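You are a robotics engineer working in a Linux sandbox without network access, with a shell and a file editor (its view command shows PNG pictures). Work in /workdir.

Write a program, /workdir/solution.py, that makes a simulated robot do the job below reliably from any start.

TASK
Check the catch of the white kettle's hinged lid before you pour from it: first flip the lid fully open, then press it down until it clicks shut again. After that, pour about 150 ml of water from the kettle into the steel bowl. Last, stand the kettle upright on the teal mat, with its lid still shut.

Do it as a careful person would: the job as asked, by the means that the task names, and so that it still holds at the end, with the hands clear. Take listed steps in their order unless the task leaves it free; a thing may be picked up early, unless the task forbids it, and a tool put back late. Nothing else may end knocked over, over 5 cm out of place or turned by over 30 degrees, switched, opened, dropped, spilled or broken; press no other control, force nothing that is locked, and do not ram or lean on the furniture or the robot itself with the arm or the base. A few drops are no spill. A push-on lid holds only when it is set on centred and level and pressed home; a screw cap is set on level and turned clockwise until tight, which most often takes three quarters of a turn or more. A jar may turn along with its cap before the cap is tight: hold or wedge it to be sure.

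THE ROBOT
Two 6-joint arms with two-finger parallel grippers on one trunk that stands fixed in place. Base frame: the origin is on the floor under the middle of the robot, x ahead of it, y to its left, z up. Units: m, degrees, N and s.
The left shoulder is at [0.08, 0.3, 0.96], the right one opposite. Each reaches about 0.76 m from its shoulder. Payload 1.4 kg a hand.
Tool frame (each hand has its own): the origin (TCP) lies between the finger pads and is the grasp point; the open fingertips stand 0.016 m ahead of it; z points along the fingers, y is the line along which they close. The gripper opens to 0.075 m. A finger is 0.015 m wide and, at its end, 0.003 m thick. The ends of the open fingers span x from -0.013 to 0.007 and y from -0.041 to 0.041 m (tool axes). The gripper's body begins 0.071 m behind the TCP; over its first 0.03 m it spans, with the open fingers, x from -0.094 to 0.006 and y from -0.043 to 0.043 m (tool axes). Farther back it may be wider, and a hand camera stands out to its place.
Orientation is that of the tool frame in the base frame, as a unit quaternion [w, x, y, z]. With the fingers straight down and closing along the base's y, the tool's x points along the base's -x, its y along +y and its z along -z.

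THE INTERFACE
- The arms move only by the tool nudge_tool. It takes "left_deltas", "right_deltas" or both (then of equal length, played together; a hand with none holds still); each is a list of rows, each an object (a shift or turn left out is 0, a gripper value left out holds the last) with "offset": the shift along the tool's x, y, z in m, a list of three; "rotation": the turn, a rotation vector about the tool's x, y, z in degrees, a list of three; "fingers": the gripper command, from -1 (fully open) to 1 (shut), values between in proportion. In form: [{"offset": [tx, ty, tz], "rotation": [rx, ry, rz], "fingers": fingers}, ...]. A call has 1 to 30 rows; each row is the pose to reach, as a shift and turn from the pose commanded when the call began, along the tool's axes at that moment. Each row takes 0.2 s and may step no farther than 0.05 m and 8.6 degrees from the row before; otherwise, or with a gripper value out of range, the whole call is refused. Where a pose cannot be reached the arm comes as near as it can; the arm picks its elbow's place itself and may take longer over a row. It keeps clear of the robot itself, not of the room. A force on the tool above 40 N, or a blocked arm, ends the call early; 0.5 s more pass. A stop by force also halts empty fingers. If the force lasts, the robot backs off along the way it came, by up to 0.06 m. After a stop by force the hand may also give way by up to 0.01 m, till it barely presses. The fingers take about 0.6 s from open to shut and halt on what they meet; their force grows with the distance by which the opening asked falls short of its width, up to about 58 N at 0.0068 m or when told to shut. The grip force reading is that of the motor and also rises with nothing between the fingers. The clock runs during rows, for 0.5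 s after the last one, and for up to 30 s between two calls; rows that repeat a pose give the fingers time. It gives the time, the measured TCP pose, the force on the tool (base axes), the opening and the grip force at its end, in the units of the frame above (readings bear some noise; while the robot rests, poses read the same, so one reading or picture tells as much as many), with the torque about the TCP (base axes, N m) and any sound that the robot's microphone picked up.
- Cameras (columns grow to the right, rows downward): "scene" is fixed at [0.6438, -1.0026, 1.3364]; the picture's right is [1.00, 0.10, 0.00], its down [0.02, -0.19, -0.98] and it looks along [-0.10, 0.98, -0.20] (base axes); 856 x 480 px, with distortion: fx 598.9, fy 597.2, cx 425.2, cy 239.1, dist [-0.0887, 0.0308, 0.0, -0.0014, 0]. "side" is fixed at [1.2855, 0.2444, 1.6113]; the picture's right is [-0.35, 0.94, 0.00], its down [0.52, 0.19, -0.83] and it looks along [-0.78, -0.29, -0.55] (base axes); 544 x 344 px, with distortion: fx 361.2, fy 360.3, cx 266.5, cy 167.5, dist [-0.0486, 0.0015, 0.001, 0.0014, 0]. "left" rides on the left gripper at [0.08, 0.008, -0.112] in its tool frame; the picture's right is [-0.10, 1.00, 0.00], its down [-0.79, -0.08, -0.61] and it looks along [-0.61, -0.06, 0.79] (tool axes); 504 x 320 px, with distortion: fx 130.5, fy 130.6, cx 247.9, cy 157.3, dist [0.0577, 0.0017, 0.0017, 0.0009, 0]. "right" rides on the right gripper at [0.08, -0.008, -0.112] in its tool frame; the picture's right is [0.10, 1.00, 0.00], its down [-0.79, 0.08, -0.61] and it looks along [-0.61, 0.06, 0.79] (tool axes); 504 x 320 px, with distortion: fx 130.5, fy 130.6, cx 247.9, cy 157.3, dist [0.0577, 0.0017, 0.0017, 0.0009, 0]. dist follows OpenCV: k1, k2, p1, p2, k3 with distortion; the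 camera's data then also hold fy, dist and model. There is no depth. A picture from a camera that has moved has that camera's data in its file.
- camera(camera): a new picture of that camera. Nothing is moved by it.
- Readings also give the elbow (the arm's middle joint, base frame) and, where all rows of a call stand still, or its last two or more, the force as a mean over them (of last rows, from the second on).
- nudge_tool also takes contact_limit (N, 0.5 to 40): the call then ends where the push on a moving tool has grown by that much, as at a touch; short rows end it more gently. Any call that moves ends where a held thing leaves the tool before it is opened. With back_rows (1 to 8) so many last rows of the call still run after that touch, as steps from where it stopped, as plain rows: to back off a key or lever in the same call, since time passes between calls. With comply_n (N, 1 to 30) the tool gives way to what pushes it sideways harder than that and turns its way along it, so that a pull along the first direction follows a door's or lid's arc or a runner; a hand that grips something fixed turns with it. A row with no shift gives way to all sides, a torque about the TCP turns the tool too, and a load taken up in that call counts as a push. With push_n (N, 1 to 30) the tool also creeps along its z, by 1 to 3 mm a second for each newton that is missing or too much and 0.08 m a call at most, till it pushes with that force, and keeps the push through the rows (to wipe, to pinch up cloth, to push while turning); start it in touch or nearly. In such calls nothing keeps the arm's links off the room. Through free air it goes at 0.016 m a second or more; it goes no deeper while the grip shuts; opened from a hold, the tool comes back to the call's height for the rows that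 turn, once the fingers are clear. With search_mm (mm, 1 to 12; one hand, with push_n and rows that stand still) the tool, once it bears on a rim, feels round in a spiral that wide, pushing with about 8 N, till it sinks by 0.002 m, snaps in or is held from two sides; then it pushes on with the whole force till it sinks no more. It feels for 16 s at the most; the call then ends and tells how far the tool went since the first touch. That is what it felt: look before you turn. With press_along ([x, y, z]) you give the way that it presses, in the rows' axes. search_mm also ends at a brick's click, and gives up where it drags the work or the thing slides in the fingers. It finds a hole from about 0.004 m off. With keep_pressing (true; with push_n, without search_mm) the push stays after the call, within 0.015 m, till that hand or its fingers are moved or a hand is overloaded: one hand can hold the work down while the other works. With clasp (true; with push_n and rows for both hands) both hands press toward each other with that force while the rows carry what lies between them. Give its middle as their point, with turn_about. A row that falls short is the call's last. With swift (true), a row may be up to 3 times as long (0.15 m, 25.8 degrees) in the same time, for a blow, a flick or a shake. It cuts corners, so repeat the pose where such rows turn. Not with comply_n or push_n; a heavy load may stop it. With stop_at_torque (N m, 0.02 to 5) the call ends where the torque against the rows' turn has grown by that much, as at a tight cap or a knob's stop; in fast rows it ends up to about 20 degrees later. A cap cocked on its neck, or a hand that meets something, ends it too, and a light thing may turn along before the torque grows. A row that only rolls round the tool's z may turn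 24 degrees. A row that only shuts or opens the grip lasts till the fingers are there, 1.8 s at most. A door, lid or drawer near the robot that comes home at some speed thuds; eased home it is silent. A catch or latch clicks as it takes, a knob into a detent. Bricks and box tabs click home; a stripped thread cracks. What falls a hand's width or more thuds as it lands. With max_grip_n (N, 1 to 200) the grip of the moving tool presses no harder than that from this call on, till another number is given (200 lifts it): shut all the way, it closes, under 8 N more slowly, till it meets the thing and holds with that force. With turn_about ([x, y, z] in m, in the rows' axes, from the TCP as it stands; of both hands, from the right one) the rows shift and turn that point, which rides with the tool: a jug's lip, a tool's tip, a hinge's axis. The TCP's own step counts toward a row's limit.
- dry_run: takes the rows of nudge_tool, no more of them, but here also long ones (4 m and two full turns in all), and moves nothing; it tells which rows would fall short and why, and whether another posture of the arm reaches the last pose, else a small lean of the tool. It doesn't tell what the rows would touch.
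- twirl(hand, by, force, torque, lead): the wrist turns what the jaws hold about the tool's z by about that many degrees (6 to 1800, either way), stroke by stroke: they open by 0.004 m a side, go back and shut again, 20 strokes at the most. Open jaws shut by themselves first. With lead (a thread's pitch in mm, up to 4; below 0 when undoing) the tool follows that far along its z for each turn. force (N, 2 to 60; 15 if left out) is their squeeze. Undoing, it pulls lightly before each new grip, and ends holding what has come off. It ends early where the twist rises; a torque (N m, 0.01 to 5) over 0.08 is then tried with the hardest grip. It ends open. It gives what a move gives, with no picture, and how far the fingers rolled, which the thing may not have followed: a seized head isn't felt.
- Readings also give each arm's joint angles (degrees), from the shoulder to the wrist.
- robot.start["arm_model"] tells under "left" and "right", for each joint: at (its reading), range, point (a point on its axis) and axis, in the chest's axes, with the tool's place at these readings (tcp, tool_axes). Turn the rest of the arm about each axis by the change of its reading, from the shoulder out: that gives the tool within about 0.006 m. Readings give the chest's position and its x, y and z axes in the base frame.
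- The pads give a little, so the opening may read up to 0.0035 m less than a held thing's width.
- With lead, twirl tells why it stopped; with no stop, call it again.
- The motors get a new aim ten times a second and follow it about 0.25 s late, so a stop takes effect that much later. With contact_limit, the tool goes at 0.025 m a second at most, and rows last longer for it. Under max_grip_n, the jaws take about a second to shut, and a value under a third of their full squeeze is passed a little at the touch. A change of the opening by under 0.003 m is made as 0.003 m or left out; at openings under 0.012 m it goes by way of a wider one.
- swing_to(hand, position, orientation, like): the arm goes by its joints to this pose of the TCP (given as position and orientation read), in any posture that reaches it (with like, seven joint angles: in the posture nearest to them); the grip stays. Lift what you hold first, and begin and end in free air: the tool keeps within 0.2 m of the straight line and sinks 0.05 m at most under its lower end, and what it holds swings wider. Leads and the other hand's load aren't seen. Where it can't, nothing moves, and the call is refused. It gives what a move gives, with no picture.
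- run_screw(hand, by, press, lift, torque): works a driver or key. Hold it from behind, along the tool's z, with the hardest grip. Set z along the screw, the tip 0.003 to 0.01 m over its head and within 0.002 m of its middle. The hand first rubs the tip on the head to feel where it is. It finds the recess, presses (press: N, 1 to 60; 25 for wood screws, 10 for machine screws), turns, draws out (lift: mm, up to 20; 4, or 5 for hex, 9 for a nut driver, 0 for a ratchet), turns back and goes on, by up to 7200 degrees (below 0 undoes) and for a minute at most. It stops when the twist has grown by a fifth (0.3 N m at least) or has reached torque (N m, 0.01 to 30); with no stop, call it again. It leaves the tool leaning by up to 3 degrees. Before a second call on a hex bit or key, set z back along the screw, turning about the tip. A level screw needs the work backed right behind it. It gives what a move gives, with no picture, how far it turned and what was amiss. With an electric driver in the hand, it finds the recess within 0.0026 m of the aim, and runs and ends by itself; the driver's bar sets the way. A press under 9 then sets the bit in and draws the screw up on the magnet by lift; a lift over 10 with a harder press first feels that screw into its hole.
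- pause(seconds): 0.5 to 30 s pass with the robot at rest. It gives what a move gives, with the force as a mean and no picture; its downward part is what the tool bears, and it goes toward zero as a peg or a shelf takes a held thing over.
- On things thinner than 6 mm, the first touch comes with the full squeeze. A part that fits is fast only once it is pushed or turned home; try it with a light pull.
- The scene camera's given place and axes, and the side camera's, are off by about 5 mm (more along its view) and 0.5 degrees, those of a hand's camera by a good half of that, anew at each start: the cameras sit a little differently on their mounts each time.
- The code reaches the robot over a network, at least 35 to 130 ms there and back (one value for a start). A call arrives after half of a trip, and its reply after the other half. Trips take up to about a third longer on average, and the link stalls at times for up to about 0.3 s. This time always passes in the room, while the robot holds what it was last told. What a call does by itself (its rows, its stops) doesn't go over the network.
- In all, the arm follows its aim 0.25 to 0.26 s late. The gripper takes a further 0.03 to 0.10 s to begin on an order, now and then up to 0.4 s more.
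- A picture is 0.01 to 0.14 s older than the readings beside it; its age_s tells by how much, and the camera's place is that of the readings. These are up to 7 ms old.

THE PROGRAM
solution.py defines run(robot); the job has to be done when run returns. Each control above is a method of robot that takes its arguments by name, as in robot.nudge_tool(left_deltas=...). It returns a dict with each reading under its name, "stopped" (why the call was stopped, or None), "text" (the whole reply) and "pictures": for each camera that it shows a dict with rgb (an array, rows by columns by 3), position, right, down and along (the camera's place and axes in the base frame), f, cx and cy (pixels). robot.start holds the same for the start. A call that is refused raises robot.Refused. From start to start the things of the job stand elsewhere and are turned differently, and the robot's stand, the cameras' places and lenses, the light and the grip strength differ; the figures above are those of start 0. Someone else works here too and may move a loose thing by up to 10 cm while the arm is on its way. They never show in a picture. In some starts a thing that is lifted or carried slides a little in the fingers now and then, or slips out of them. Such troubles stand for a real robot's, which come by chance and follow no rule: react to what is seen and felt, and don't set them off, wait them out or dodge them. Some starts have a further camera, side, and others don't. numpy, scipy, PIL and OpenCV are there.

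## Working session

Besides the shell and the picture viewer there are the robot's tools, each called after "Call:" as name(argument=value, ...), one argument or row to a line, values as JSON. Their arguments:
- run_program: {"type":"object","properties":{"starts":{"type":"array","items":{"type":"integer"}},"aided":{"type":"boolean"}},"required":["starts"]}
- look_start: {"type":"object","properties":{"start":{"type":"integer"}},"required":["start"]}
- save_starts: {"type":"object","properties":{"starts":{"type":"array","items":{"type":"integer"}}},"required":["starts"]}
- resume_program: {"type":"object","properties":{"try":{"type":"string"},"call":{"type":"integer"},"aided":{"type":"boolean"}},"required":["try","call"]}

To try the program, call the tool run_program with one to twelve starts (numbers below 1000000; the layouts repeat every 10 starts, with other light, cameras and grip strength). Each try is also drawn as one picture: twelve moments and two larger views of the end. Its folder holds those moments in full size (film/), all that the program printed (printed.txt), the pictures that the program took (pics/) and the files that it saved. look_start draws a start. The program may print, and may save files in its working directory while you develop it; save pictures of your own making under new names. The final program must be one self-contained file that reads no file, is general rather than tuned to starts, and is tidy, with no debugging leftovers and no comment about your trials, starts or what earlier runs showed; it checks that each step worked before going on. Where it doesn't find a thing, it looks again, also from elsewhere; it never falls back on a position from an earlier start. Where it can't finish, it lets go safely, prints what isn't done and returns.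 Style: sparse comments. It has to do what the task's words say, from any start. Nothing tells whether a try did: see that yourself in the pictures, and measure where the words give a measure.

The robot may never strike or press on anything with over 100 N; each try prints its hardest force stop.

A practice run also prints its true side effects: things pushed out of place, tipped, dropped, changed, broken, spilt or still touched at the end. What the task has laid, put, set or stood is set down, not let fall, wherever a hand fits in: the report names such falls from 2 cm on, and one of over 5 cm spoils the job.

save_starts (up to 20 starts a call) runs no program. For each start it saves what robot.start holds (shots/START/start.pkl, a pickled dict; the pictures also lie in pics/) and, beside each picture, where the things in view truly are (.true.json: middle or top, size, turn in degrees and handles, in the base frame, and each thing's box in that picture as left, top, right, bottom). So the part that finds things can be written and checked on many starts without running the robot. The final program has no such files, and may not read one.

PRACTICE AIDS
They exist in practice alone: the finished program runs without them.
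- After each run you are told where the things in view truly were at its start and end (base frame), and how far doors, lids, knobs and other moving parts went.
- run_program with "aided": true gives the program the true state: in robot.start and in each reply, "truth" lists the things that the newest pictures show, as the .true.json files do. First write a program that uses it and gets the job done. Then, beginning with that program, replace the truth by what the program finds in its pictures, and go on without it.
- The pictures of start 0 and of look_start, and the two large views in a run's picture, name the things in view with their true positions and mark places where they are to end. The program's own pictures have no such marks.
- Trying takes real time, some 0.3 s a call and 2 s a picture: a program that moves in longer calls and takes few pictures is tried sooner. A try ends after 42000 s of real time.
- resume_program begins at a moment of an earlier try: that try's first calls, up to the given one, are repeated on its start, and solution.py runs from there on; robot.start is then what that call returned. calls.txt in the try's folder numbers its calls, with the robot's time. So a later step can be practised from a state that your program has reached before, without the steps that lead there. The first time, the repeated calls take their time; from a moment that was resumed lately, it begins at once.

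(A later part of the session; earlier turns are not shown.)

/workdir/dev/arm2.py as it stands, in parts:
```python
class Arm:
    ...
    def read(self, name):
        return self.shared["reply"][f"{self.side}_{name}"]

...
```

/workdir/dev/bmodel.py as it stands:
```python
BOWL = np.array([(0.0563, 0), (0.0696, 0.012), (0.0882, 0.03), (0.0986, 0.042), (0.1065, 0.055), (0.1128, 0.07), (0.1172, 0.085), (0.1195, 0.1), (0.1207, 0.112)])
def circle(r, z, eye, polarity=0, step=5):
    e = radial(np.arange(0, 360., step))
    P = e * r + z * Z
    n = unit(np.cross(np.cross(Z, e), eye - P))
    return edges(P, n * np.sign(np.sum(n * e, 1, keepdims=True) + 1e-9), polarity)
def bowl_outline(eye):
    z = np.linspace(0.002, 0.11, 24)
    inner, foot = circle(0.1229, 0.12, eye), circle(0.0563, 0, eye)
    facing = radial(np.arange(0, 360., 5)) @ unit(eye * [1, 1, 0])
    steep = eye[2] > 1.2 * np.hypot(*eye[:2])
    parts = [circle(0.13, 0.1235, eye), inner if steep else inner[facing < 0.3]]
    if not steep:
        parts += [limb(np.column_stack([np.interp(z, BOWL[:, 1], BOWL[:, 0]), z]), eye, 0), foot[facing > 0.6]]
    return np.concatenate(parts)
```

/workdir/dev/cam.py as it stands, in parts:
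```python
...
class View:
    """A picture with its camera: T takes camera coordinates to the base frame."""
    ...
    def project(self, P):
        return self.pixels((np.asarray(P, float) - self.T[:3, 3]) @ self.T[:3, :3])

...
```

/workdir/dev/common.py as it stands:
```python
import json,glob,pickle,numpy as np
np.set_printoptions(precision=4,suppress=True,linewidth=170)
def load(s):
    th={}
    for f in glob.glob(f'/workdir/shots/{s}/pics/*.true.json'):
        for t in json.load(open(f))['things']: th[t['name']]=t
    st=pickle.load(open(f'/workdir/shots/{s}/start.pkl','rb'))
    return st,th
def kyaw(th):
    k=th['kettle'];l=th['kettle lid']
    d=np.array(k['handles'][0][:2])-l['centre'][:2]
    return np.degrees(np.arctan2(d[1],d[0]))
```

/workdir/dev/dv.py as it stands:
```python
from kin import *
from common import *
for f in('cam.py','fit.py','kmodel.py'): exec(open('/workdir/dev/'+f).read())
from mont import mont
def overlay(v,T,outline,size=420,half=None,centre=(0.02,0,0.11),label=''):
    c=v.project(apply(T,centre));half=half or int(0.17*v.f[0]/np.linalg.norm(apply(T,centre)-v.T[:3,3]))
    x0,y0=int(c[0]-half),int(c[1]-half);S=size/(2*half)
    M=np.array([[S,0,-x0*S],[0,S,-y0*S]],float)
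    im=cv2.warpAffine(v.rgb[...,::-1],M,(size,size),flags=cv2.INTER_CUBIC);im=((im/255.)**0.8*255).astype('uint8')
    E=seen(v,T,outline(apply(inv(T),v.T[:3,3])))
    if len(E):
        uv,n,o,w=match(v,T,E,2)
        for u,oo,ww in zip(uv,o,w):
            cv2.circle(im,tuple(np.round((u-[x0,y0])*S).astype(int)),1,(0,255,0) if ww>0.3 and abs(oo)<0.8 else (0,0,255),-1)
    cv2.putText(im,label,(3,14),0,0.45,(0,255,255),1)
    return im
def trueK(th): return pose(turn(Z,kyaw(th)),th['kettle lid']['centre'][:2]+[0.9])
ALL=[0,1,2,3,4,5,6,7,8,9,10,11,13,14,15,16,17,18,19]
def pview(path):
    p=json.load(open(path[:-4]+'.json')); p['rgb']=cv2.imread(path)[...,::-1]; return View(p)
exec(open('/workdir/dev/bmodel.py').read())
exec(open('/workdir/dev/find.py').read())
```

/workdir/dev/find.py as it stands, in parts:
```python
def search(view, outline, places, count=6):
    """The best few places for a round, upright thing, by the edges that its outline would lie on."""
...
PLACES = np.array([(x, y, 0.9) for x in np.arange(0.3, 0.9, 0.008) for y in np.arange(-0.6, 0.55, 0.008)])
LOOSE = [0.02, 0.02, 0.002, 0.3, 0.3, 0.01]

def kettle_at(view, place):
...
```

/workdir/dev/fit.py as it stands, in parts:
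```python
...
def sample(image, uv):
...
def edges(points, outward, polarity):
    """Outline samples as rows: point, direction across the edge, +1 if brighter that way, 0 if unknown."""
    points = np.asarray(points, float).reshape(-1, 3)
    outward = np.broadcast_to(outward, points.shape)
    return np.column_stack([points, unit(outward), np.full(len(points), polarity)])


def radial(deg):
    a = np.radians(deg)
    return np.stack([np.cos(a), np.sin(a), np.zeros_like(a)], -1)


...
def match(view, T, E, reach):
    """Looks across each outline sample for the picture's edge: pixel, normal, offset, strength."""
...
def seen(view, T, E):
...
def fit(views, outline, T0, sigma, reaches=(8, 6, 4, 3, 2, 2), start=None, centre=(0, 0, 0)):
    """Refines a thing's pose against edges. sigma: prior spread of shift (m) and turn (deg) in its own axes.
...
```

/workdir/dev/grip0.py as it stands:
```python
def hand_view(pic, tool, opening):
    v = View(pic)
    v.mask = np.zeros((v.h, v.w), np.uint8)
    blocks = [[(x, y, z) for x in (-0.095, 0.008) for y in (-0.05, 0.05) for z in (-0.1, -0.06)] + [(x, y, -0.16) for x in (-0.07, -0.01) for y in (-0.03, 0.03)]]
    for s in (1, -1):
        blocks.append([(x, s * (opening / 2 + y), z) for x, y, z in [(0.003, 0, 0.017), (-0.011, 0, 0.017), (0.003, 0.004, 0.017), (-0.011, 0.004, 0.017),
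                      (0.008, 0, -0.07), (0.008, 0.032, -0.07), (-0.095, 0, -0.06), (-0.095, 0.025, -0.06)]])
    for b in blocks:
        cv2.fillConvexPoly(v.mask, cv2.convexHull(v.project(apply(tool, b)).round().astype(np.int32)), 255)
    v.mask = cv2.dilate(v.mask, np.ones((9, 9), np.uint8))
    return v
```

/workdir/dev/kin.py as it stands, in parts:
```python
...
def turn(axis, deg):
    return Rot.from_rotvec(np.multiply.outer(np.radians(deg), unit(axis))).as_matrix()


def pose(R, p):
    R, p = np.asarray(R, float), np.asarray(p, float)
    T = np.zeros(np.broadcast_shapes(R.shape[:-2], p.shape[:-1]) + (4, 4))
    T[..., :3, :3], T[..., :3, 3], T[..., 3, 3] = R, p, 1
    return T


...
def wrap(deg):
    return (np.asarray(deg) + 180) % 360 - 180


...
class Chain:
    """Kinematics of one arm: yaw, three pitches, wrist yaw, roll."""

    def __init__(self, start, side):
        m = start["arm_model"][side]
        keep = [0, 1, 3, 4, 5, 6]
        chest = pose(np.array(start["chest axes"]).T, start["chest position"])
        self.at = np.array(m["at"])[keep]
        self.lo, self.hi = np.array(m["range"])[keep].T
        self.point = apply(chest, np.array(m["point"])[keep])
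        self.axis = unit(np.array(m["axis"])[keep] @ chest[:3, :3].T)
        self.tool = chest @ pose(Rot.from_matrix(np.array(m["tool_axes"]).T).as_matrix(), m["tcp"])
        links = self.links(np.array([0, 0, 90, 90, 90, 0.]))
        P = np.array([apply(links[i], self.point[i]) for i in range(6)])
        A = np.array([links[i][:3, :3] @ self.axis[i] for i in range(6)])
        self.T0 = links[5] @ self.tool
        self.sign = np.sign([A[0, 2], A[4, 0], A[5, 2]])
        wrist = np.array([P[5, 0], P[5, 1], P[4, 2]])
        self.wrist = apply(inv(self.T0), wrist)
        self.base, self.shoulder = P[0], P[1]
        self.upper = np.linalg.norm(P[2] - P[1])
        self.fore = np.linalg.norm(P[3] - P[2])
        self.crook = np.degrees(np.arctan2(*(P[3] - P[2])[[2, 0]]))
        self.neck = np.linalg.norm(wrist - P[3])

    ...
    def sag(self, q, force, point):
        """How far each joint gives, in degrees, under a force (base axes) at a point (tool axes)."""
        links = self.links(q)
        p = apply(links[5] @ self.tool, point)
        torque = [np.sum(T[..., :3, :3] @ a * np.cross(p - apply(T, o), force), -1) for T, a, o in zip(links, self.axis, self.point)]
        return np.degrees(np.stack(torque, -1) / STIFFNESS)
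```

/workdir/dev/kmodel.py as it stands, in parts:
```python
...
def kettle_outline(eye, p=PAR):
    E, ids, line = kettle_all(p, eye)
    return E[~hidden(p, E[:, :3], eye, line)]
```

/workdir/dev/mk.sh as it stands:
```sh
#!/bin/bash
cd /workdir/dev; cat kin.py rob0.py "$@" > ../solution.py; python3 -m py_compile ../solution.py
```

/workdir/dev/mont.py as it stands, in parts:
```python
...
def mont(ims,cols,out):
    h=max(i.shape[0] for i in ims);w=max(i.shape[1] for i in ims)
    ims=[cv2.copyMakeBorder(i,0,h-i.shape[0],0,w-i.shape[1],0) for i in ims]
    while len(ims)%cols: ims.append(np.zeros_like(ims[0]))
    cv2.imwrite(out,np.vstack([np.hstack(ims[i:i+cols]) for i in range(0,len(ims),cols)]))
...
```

```bash
cd /workdir/dev; python3 - <<'EOF'
s=open('find.py').read()
s=s.replace("LOOSE = [0.02, 0.02, 0.002, 0.3, 0.3, 0.01]","LOOSE = [0.02, 0.02, 0.012, 0.5, 0.5, 0.01]")
s+='''

def mat_outline(eye):
    parts = []
    for n in radial(np.arange(4) * 90.):
        line = n * 0.0925 + np.outer(np.linspace(-0.075, 0.075, 16), np.cross(Z, n))
        parts.append(edges(line + Z * (0.0 if eye @ n > 0.0925 else 0.006), n, -1))
    return np.concatenate(parts)


def teal(view):
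    r, g, b = cv2.GaussianBlur(view.rgb.astype(np.float32), (0, 0), 0.7).transpose(2, 0, 1)
    white = [np.median(c) for c in (r, g, b)]
    r, g, b = r / white[0], g / white[1], b / white[2]
    tinted = copy.copy(view)
    tinted.gray = np.clip(np.minimum(g, b) - r - np.abs(g - b), 0, 0.25).astype(np.float32) * 2
    return tinted


def mat_at(view):
    view = teal(view)
    disc = np.concatenate([radial(np.arange(0, 360, 1.2 / r)) * r for r in (0.03, 0.06, 0.088)])
    cover = np.mean(sample(view.gray, view.project(PLACES[:, None] + disc)) > 0.2, 1)
    place = PLACES[cover > cover.max() - 0.03].mean(0)
    fits = [fit([view], mat_outline, pose(turn(Z, yaw), place), [0.03, 0.03, 0.002, 0.3, 0.3, 15], (12, 8, 6, 4, 3, 2)) for yaw in range(0, 90, 15)]
    return max(fits, key=lambda f: f[1]) + (cover.max(),)
'''
open('find.py','w').write("import copy\n"+s)
EOF
cat > t_find.py <<'EOF'
from dv import *
import time
E=[]
for s in ALL:
    st,th=load(s); K=trueK(th); B=np.array(th['steel mixing bowl']['centre'][:2]); M=np.array(th['silicone mat']['centre'][:2])
    for cam in ('scene','side'):
        v=View(st['pictures'][cam]); t0=time.time()
        c=search(v,kettle_round,PLACES,3); t1=time.time()
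        f=[fit([v],kettle_round,pose(np.eye(3),p),LOOSE,(6,4,3,2)) for p in c]
        i=int(np.argmax([x[1] for x in f])); T,q,n=kettle_at(v,f[i][0][:3,3]*[1,1,0]+[0,0,.9]); t2=time.time()
        yaw=np.degrees(np.arctan2(T[1,0],T[0,0]))
        cb=search(v,bowl_outline,PLACES,3); fb=[fit([v],bowl_outline,pose(np.eye(3),p),LOOSE,(6,4,3,2,2,2)) for p in cb]; j=int(np.argmax([x[1] for x in fb]))
        v.T[2,3]-=0.7*(fb[j][0][2,3]-0.9)+0.3*(T[2,3]-0.9)
        Tm,qm,nm,cov=mat_at(v)
        e=np.r_[(T-K)[:3,3],fb[j][0][:3,3]-np.r_[B,.9],Tm[:2,3]-M]*1000; E.append(e)
        print(s,cam,'K',round(q,2),np.round(e[:3]),round(float(wrap(yaw-kyaw(th)))),'| B',round(fb[j][1],2),np.round(e[3:6]),'| M',round(qm,2),round(cov,2),np.round(e[6:]))
E=np.array(E); print(np.sqrt((E[::2]**2).mean(0)),np.sqrt((E[1::2]**2).mean(0)),E.mean(0))
EOF
python3 t_find.py
```

```text
0 scene K 0.5 [-17.  12.   6.] 0 | B 0.77 [-10.  -2.  10.] | M 0.86 1.0 [-14.  -4.]
0 side K 0.71 [-15.  -0.   4.] 0 | B 0.73 [-7.  0.  6.] | M 0.95 1.0 [-6. -0.]
1 scene K 0.62 [-5. 15.  1.] -155 | B 0.82 [2. 7. 3.] | M 0.88 1.0 [-0. 10.]
1 side K 0.6 [-4.  4.  7.] 0 | B 0.8 [-2.  1.  3.] | M 0.98 1.0 [-3.  1.]
2 scene K 0.75 [ -4.   7. -10.] 0 | B 0.83 [-2.  1. -5.] | M 0.88 1.0 [-2.  0.]
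2 side K 0.68 [ 2.  4. 11.] -8 | B 0.75 [0. 3. 8.] | M 0.79 1.0 [1. 2.]
3 scene K 0.63 [20. -6.  5.] 18 | B 0.8 [10. -3.  0.] | M 0.29 1.0 [11. -6.]
3 side K 0.5 [0. 2. 7.] 1 | B 0.74 [-4. -1.  1.] | M 0.94 1.0 [-4.  1.]
4 scene K 0.72 [-17.   9.  10.] 0 | B 0.84 [-6. -1. 14.] | M 0.67 1.0 [-6.  2.]
4 side K 0.66 [-1.  8.  6.] 0 | B 0.65 [-1.  1. -0.] | M 0.84 0.98 [-0.  2.]
5 scene K 0.73 [-5. -8.  3.] 1 | B 0.89 [-5. -5.  0.] | M 0.94 1.0 [-6. -4.]
5 side K 0.65 [ 6. -2. -0.] 0 | B 0.8 [ 5. -2. -0.] | M 0.63 1.0 [ 4. -1.]
6 scene K 0.83 [-21.  15.  -5.] 1 | B 0.81 [-11.   1.   1.] | M 0.9 1.0 [-14.   0.]
6 side K 0.76 [ 4. -5.  1.] 1 | B 0.62 [  7. -12.  -2.] | M 0.64 1.0 [ 10. -11.]
7 scene K 0.64 [-1. 11. -1.] 0 | B 0.78 [ 7. -2.  5.] | M 0.84 1.0 [ 7. -0.]
7 side K 0.84 [-2.  2. -8.] 0 | B 0.6 [-2. -4. -5.] | M 0.95 1.0 [-2. -5.]
8 scene K 0.69 [-9.  6. 13.] 0 | B 0.83 [ 3. -7. 17.] | M 0.9 1.0 [ 1. -7.]
8 side K 0.71 [ 1. -5.  2.] 0 | B 0.54 [  2. -14.  -1.] | M 0.81 1.0 [  4. -10.]
9 scene K 0.52 [9. 5. 1.] 0 | B 0.8 [11.  0.  2.] | M 0.31 1.0 [4. 3.]
9 side K 0.87 [ 1.  5. -3.] 1 | B 0.62 [-0.  2. -2.] | M 0.62 0.96 [2. 4.]
10 scene K 0.55 [ 5. -3.  9.] 0 | B 0.72 [ 6. -8. 11.] | M 0.82 1.0 [  8. -11.]
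10 side K 0.75 [-5. -3.  0.] 0 | B 0.65 [-1. -3. -2.] | M 0.94 1.0 [-1. -3.]
11 scene K 0.66 [-2.  3.  3.] 0 | B 0.73 [1. 0. 4.] | M 0.87 1.0 [2. 0.]
11 side K 0.79 [-4. 12. -4.] 0 | B 0.72 [-1.  6. -2.] | M 0.58 1.0 [-3.  6.]
13 scene K 0.62 [ 7. -5.  7.] 18 | B 0.88 [-1. -1.  4.] | M 0.87 1.0 [-2. -2.]
13 side K 0.79 [ 6. 11.  2.] 0 | B 0.6 [3. 4. 5.] | M 0.55 0.91 [ 9. 11.]
14 scene K 0.66 [2. 7. 0.] 1 | B 0.79 [ 2.  4. -4.] | M 0.72 1.0 [-2.  6.]
14 side K 0.7 [8. 9. 1.] 0 | B 0.57 [4. 2. 4.] | M 0.79 1.0 [5. 3.]
15 scene K 0.66 [-9. -8.  6.] 0 | B 0.75 [-6. -5.  8.] | M 0.91 1.0 [-5. -3.]
15 side K 0.69 [-3. -5.  2.] 0 | B 0.62 [-3. -3.  1.] | M 0.79 1.0 [-4. -3.]
16 scene K 0.86 [-6. 11. -7.] 1 | B 0.76 [-4. -3.  1.] | M 0.91 1.0 [ -3. -10.]
16 side K 0.58 [3. 3. 9.] 1 | B 0.7 [ 5. -2.  1.] | M 0.93 1.0 [ 3. -0.]
17 scene K 0.67 [-12. -12.  -2.] 2 | B 0.82 [ -4. -14.  -2.] | M 0.8 1.0 [ -9. -11.]
17 side K 0.55 [ 1. -6.  2.] 0 | B 0.64 [  1. -10.   4.] | M 0.95 1.0 [ 3. -9.]
18 scene K 0.74 [-9. 14. 11.] 0 | B 0.78 [ 2.  1. 13.] | M 0.68 1.0 [-3.  1.]
18 side K 0.68 [-10.   5.  -2.] 0 | B 0.54 [-11.   4.  -4.] | M 0.74 1.0 [-10.   3.]
19 scene K 0.65 [5. 3. 5.] 0 | B 0.74 [ 5. -2.  6.] | M 0.92 1.0 [3. 0.]
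19 side K 0.69 [0. 4. 0.] 0 | B 0.67 [-2.  2. -3.] | M 0.67 1.0 [-0.  2.]
[10.5065  9.2354  6.6836  6.0443  4.9202  7.6035  6.6573  5.7327] [5.4101 5.7997 4.9629 4.148  5.4769 3.5489 4.8397 5.3802] [-2.0898  3.1603  2.3863 -0.1806 -1.6805  2.667  -0.6208 -1.1668]
```

```bash
cd /workdir
mkdir -p src; cd src; cat > a_geom.py <<'EOF'
"""Checks the kettle's lid catch, pours 150 ml into the bowl and stands the kettle on the mat.

Poses are 4 x 4 matrices. The kettle's frame has its origin under the middle of the lid and x toward the handle.
"""
import copy

import cv2
import numpy as np
from scipy.spatial.transform import Rotation

X, Y, Z = np.eye(3)
inv, norm = np.linalg.inv, np.linalg.norm

TABLE = 0.9
KNOB = np.array([-0.016, 0, 0.2205])
HINGE = np.array([0.058, 0, 0.199])
SPOUT = np.array([-0.082, 0, 0.195])
BOWL_RADIUS, BOWL_HEIGHT = 0.13, 0.125
MAT_HALF, MAT_HEIGHT = 0.0925, 0.006
STIFFNESS = np.array([80, 80, 80, 10, 10, 10])  # N m per radian, shoulder to wrist


class Trouble(Exception):
    pass


# ---- geometry

def unit(v):
    return np.asarray(v, float) / norm(v, axis=-1, keepdims=True)


def wrap(deg):
    return (deg + 180) % 360 - 180


def radial(deg):
    a = np.radians(deg)
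    return np.stack([np.cos(a), np.sin(a), np.zeros_like(a)], -1)


def heading(v):
    return np.degrees(np.arctan2(v[..., 1], v[..., 0]))


def turn(axis, deg):
    vectors = np.multiply.outer(np.radians(deg), unit(axis))
    return Rotation.from_rotvec(vectors.reshape(-1, 3)).as_matrix().reshape(vectors.shape + (3,))


def pose(R=np.eye(3), p=(0, 0, 0)):
    T = np.zeros(np.broadcast_shapes(np.shape(R)[:-2], np.shape(p)[:-1]) + (4, 4))
    T[..., :3, :3], T[..., :3, 3], T[..., 3, 3] = R, p, 1
    return T


def shift(T, d):
    return pose(T[..., :3, :3], T[..., :3, 3] + d)


def about(point, axis, deg):
    R = turn(axis, deg)
    return pose(R, point - R @ point)


def apply(T, p):
    return np.asarray(p, float) @ np.swapaxes(T[..., :3, :3], -1, -2) + (T[..., None, :3, 3] if np.ndim(p) > 1 else T[..., :3, 3])


def twist(A, B):
    return Rotation.from_matrix(np.swapaxes(A[..., :3, :3], -1, -2) @ B[..., :3, :3]).as_rotvec()


def apart(A, B):
    return norm(A[..., :3, 3] - B[..., :3, 3], axis=-1), np.degrees(norm(twist(A, B), axis=-1))


def blend(A, B, t):
    t = np.asarray(t, float)[..., None]
    return pose(A[..., :3, :3] @ Rotation.from_rotvec(twist(A, B) * t).as_matrix(), A[..., :3, 3] * (1 - t) + B[..., :3, 3] * t)


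def standing(place, yaw):
    return pose(turn(Z, yaw), place)


def yaw_of(T):
    return heading(T[..., :3, 0])


class Chain:
    """Kinematics of one arm: yaw, three pitches, wrist yaw, roll."""

    def __init__(self, start, side):
        model, used = start["arm_model"][side], [0, 1, 3, 4, 5, 6]
        chest = pose(np.array(start["chest axes"]).T, start["chest position"])
        self.at = np.array(model["at"])[used]
        self.low, self.high = np.array(model["range"])[used].T
        self.points = apply(chest, np.array(model["point"])[used])
        self.axes = unit(np.array(model["axis"])[used] @ chest[:3, :3].T)
        self.tool = chest @ pose(Rotation.from_matrix(np.array(model["tool_axes"]).T).as_matrix(), model["tcp"])
        P, A, self.square = self.lines(np.array([0, 0, 90, 90, 90, 0.]))
        wrist = np.array([P[5][0], P[5][1], P[4][2]])
        self.wrist = apply(inv(self.square), wrist)
        self.signs = np.sign([A[0][2], A[4][0], A[5][2]])
        self.base, self.shoulder = P[0], P[1] - P[0]
        self.upper, self.fore, self.neck = norm(P[2] - P[1]), norm(P[3] - P[2]), norm(wrist - P[3])
        self.crook = np.degrees(np.arctan2(P[3][2] - P[2][2], P[3][0] - P[2][0]))

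    def lines(self, q):
        """A point and the direction of each joint's axis, and the tool's pose."""
        T, points, axes = np.eye(4), [], []
        for i, (point, axis) in enumerate(zip(self.points, self.axes)):
            T = T @ about(point, axis, q[..., i] - self.at[i])
            points.append(apply(T, point))
            axes.append(T[..., :3, :3] @ axis)
        return points, axes, T @ self.tool

    def forward(self, q):
        return self.lines(np.asarray(q, float))[2]

    def inverse(self, T):
        w = apply(T, self.wrist) - self.base
        R = turn(Z, -heading(w)) @ T[..., :3, :3]
        pitch = np.degrees(np.arctan2(R[..., 0, 2], R[..., 2, 2])) % 360
        side = np.degrees(np.arcsin(np.clip(R[..., 1, 2], -1, 1)))
        roll = yaw_of(turn(X, -side) @ turn(Y, 180 - pitch) @ R @ self.square[:3, :3].T)
        r = norm(w[..., :2], axis=-1) - self.shoulder[0] - self.neck * np.sin(np.radians(pitch))
        h = w[..., 2] - self.shoulder[2] - self.neck * np.cos(np.radians(pitch))
        bend = np.arccos(np.clip((r * r + h * h - self.upper ** 2 - self.fore ** 2) / (2 * self.upper * self.fore), -1, 1))
        lean = np.degrees(np.arctan2(r, h) - np.arctan2(self.fore * np.sin(bend), self.upper + self.fore * np.cos(bend)))
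        elbow = np.degrees(bend) + self.crook
        return np.stack([heading(w) * self.signs[0], lean, elbow, wrap(pitch - lean - elbow),
                         90 + side * self.signs[1], roll * self.signs[2]], -1)

    def sag(self, q, force, point):
        """How far each joint gives, in degrees, under a force (base axes) at a point (tool axes)."""
        points, axes, T = self.lines(q)
        torques = [np.sum(a * np.cross(apply(T, point) - p, force), -1) for p, a in zip(points, axes)]
        return np.degrees(np.stack(torques, -1) / STIFFNESS)

    def margin(self, T, force=None, point=None):
        """Degrees left to the nearest joint limit or to a stretched elbow, also for the command that bears a force."""
        q = self.inverse(T)
        postures = np.array([q] if force is None else [q, q - self.sag(q, force, point)])
        limits = np.minimum(postures - self.low, self.high - postures).min(-1)
        return np.minimum(limits, (postures[..., 2] - self.crook - 20) / 2).min(0)
EOF
cat > ../dev/t_plan.py <<'EOF'
exec(open('/workdir/src/a_geom.py').read())
from common import *
def grasp(lean, azimuth, p):
    return pose(turn(Z, azimuth) @ turn(Y, -90 - lean) @ turn(Z, 180), p)
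def handle_grasp(s):
    return shift(pose(turn(Y, -3.9)) @ grasp(15, -90 * s, s * 0.028 * Y), [0.1263, 0, 0.085]) @ pose(p=[-0.002, 0, -0.016])
def knob_grasp(lean, azimuth=0):
    return grasp(lean, azimuth, KNOB) @ pose(p=[0.002, 0, -0.008])
HAND = np.array([(-0.005, 0, -0.005, 0.03), (-0.025, 0, -0.05, 0.045), (-0.044, 0, -0.09, 0.06), (-0.044, 0, -0.166, 0.05), (0.03, 0, -0.115, 0.025), (0.075, 0, -0.115, 0.03)])
def clearance(T, place, radius, height):
    P = apply(T, HAND[:, :3]) - place
    return (np.hypot(np.maximum(norm(P[..., :2], axis=-1) - radius, 0), np.maximum(P[..., 2] - height, 0)) - HAND[:, 3]).min(-1)
if __name__=='__main__':
  import kin
  ns={}; exec(open('kin.py').read()+open('rob0.py').read()+open('servo0.py').read(),ns)
  print(abs(ns['GB'](-1)-handle_grasp(-1)).max(),abs(ns['G'](45,-1,KNOB,20)-grasp(45,20,KNOB)).max())
  for s in range(10):
    st,th=load(s); L,R=Chain(st,'left'),Chain(st,'right'); p=np.array(th['kettle lid']['centre'][:2]+[.9]); B=np.array(th['steel mixing bowl']['centre'][:2]+[.9])
    az=np.arange(-180,180,5.); az=heading(L.base-p)+az; out=[]
    for lean in (30,35,40,45):
        m=L.margin(standing(p,az)@knob_grasp(lean)); ok=(az-heading(L.base-p))[m>3]; out.append((ok.min(),ok.max()) if len(ok) else None)
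    print(s,'yaw',round(kyaw(th)),'radial',round(heading(L.base-p)),[tuple(map(int,o)) if o else None for o in out])
    yaws=np.arange(120,215,10.); K=standing(p,yaws); g=handle_grasp(-1)
    mr=np.min([R.margin(K@shift(g,[0,0.08,0.015])),R.margin(K@g,-20*Z,apply(inv(g),KNOB)),R.margin(K@shift(g,[0,0,0.06]),-12*Z,apply(inv(g),[0.01,0,0.06]))],0)
    cl=np.min([clearance(K@shift(g,d),B,.13,.125) for d in ([0,0.08,0.015],[0,0,0])],0)
    ml=[np.minimum(L.margin(K@knob_grasp(b),-25*Z,np.zeros(3)),L.margin(K@shift(knob_grasp(b),[0,0,0.03]))) for b in (45,35)]
    mo=L.margin(K@shift(knob_grasp(20),apply(about(HINGE,Y,88),KNOB)-KNOB))
    for n,v in (('yaw',yaws),('R',mr),('clear',cl*1000),('L45',ml[0]),('L35',ml[1]),('Lopen',mo)): print('   %6s'%n,' '.join('%4d'%x for x in v))
EOF
cd ../dev; python3 t_plan.py
```

```text
1.249000902703301e-16 1.1102230246251565e-16
0 yaw -3 radial 158 [(-60, 60), (-55, 55), (-50, 50), (-45, 45)]
      yaw  120  130  140  150  160  170  180  190  200  210
        R   11   18   23   26   29   30   30   23   13  -21
    clear  281  254  221  181  141  101   65   36   14   -6
      L45   -4    2    6    7    8    7    5    0  -10  -12
      L35   12   16   18   19   19   19   17   14    9    0
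    Lopen   24   30   33   35   35   34   32   28   21   -2
1 yaw -45 radial 162 [(-60, 60), (-55, 55), (-55, 55), (-45, 45)]
      yaw  120  130  140  150  160  170  180  190  200  210
        R    1   11   17   22   24   26   26   24   15  -14
    clear  293  266  230  190  149  109   72   43   26    7
      L45  -10    2    6    8    9    8    7    4   -2  -10
      L35   11   15   18   19   20   20   18   16   12    6
    Lopen   22   28   32   35   36   35   33   30   24   10
2 yaw -178 radial 172 [(-60, 60), (-60, 60), (-55, 55), (-50, 50)]
      yaw  120  130  140  150  160  170  180  190  200  210
        R  -12  -12  -11    4   10   13   14   13    8  -11
    clear  308  282  252  212  171  131   92   58   34   17
      L45  -13   -3    3    7    9   10   10    8    5    0
      L35    4   11   16   18   20   21   20   19   17   13
    Lopen   -3   22   29   33   35   36   36   34   31   25
3 yaw 167 radial 159 [(-60, 60), (-60, 60), (-55, 55), (-50, 50)]
      yaw  120  130  140  150  160  170  180  190  200  210
        R    8   16   21   25   28   30   30   26   15   -4
    clear  320  304  278  250  210  170  129   91   57   32
      L45    3    8   10   12   12   12   10    7    2  -13
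      L35   15   18   21   22   22   22   20   18   14    8
    Lopen   25   31   34   36   36   36   34   30   23   -1
4 yaw -110 radial 147 [(-45, 45), (-35, 35), (-15, 15), None]
      yaw  120  130  140  150  160  170  180  190  200  210
        R   27   31   34   33   33   34   20   11  -19  -56
    clear  268  241  206  167  127   88   53   28    0  -18
      L45  -12  -12  -12  -12  -12  -12  -12  -12  -12  -13
      L35   -1    3    6    6    5    1  -10  -10  -12  -12
    Lopen   24   28   30   30   29   26   21   13  -10  -26
5 yaw 103 radial 152 [(-60, 60), (-55, 55), (-55, 55), (-45, 45)]
      yaw  120  130  140  150  160  170  180  190  200  210
        R   21   26   30   33   34   33   34   20   11  -20
    clear  207  182  154  122   85   50   20  -20  -30  -30
      L45    3    7    9    9    9    8    4    0  -10  -17
      L35   16   18   20   20   20   19   17   13    7  -13
    Lopen   29   33   35   36   35   34   30   24    9  -36
6 yaw -90 radial 171 [(-50, 50), (-45, 45), (-35, 35), (-15, 15)]
      yaw  120  130  140  150  160  170  180  190  200  210
        R  -12  -12  -11   -3    4    7    6    3  -11  -13
    clear  334  293  251  210  169  133  103   83   75   80
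      L45  -12  -12  -10  -10  -10  -10  -10  -10  -10  -12
      L35  -10   -5    4    9   11   12   11   10    6    0
    Lopen    2   17   25   29   31   32   32   30   26   20
7 yaw -103 radial 161 [(-60, 60), (-60, 60), (-55, 55), (-55, 55)]
      yaw  120  130  140  150  160  170  180  190  200  210
        R    3   13   19   23   27   28   29   28   18    7
    clear  298  271  237  197  156  116   78   48   28   10
      L45    7   12   15   16   17   16   15   13   10    0
      L35   18   21   24   25   25   25   24   22   19   14
    Lopen   18   30   35   37   38   37   36   32   24   -2
8 yaw -97 radial 172 [(-60, 60), (-60, 60), (-55, 55), (-50, 50)]
      yaw  120  130  140  150  160  170  180  190  200  210
        R  -12  -12   -4    6   12   15   16   15   12    1
    clear  342  317  289  251  210  169  129   91   61   40
      L45  -10    4    9   12   13   14   14   13   11    7
      L35    8   15   19   21   23   24   23   22   20   17
    Lopen  -10   20   30   34   36   37   37   35   32   26
9 yaw -150 radial 163 [(-55, 55), (-50, 50), (-45, 45), (-35, 35)]
      yaw  120  130  140  150  160  170  180  190  200  210
        R   -6    7   14   19   22   23   23   20   14  -28
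    clear  293  282  260  233  202  163  123   85   50   25
      L45  -10  -10   -2    1    2    2    0   -6  -10  -12
      L35    4   10   14   16   16   16   15   12    8    0
    Lopen   18   26   30   33   34   34   32   29   23   14
```

```bash
cd /workdir/dev; cat > t_held.py <<'EOF'
from dv import *
exec(open('rob0.py').read()); exec(open('grip0.py').read())
ims=[]
for run,idx in (('022_start2',(0,3,9)),('013_start2',(0,1,3))):
  S=pickle.load(open(f'../runs/{run}/shots.pkl','rb'))
  for i in idx:
    s=S[i]; v=hand_view(s['pic'],s['tool'],s['gap']); T=s['K']
    im=cv2.resize(v.rgb[...,::-1],None,fx=1.3,fy=1.3,interpolation=cv2.INTER_CUBIC)
    cs,_=cv2.findContours(cv2.resize(v.mask,None,fx=1.3,fy=1.3),cv2.RETR_LIST,cv2.CHAIN_APPROX_NONE); cv2.drawContours(im,cs,-1,(255,0,0))
    E=seen(v,T,kettle_outline(apply(inv(T),v.T[:3,3]))); uv,n,o,w=match(v,T,E,2)
    for u,oo,ww in zip(uv,o,w): cv2.circle(im,tuple(np.round(u*1.3).astype(int)),2,(0,255,0) if ww>0.3 and abs(oo)<0.8 else (0,0,255),-1)
    ims.append(im)
mont(ims,2,'/tmp/m.png')
EOF
python3 t_held.py
```

```text
(no output)
```

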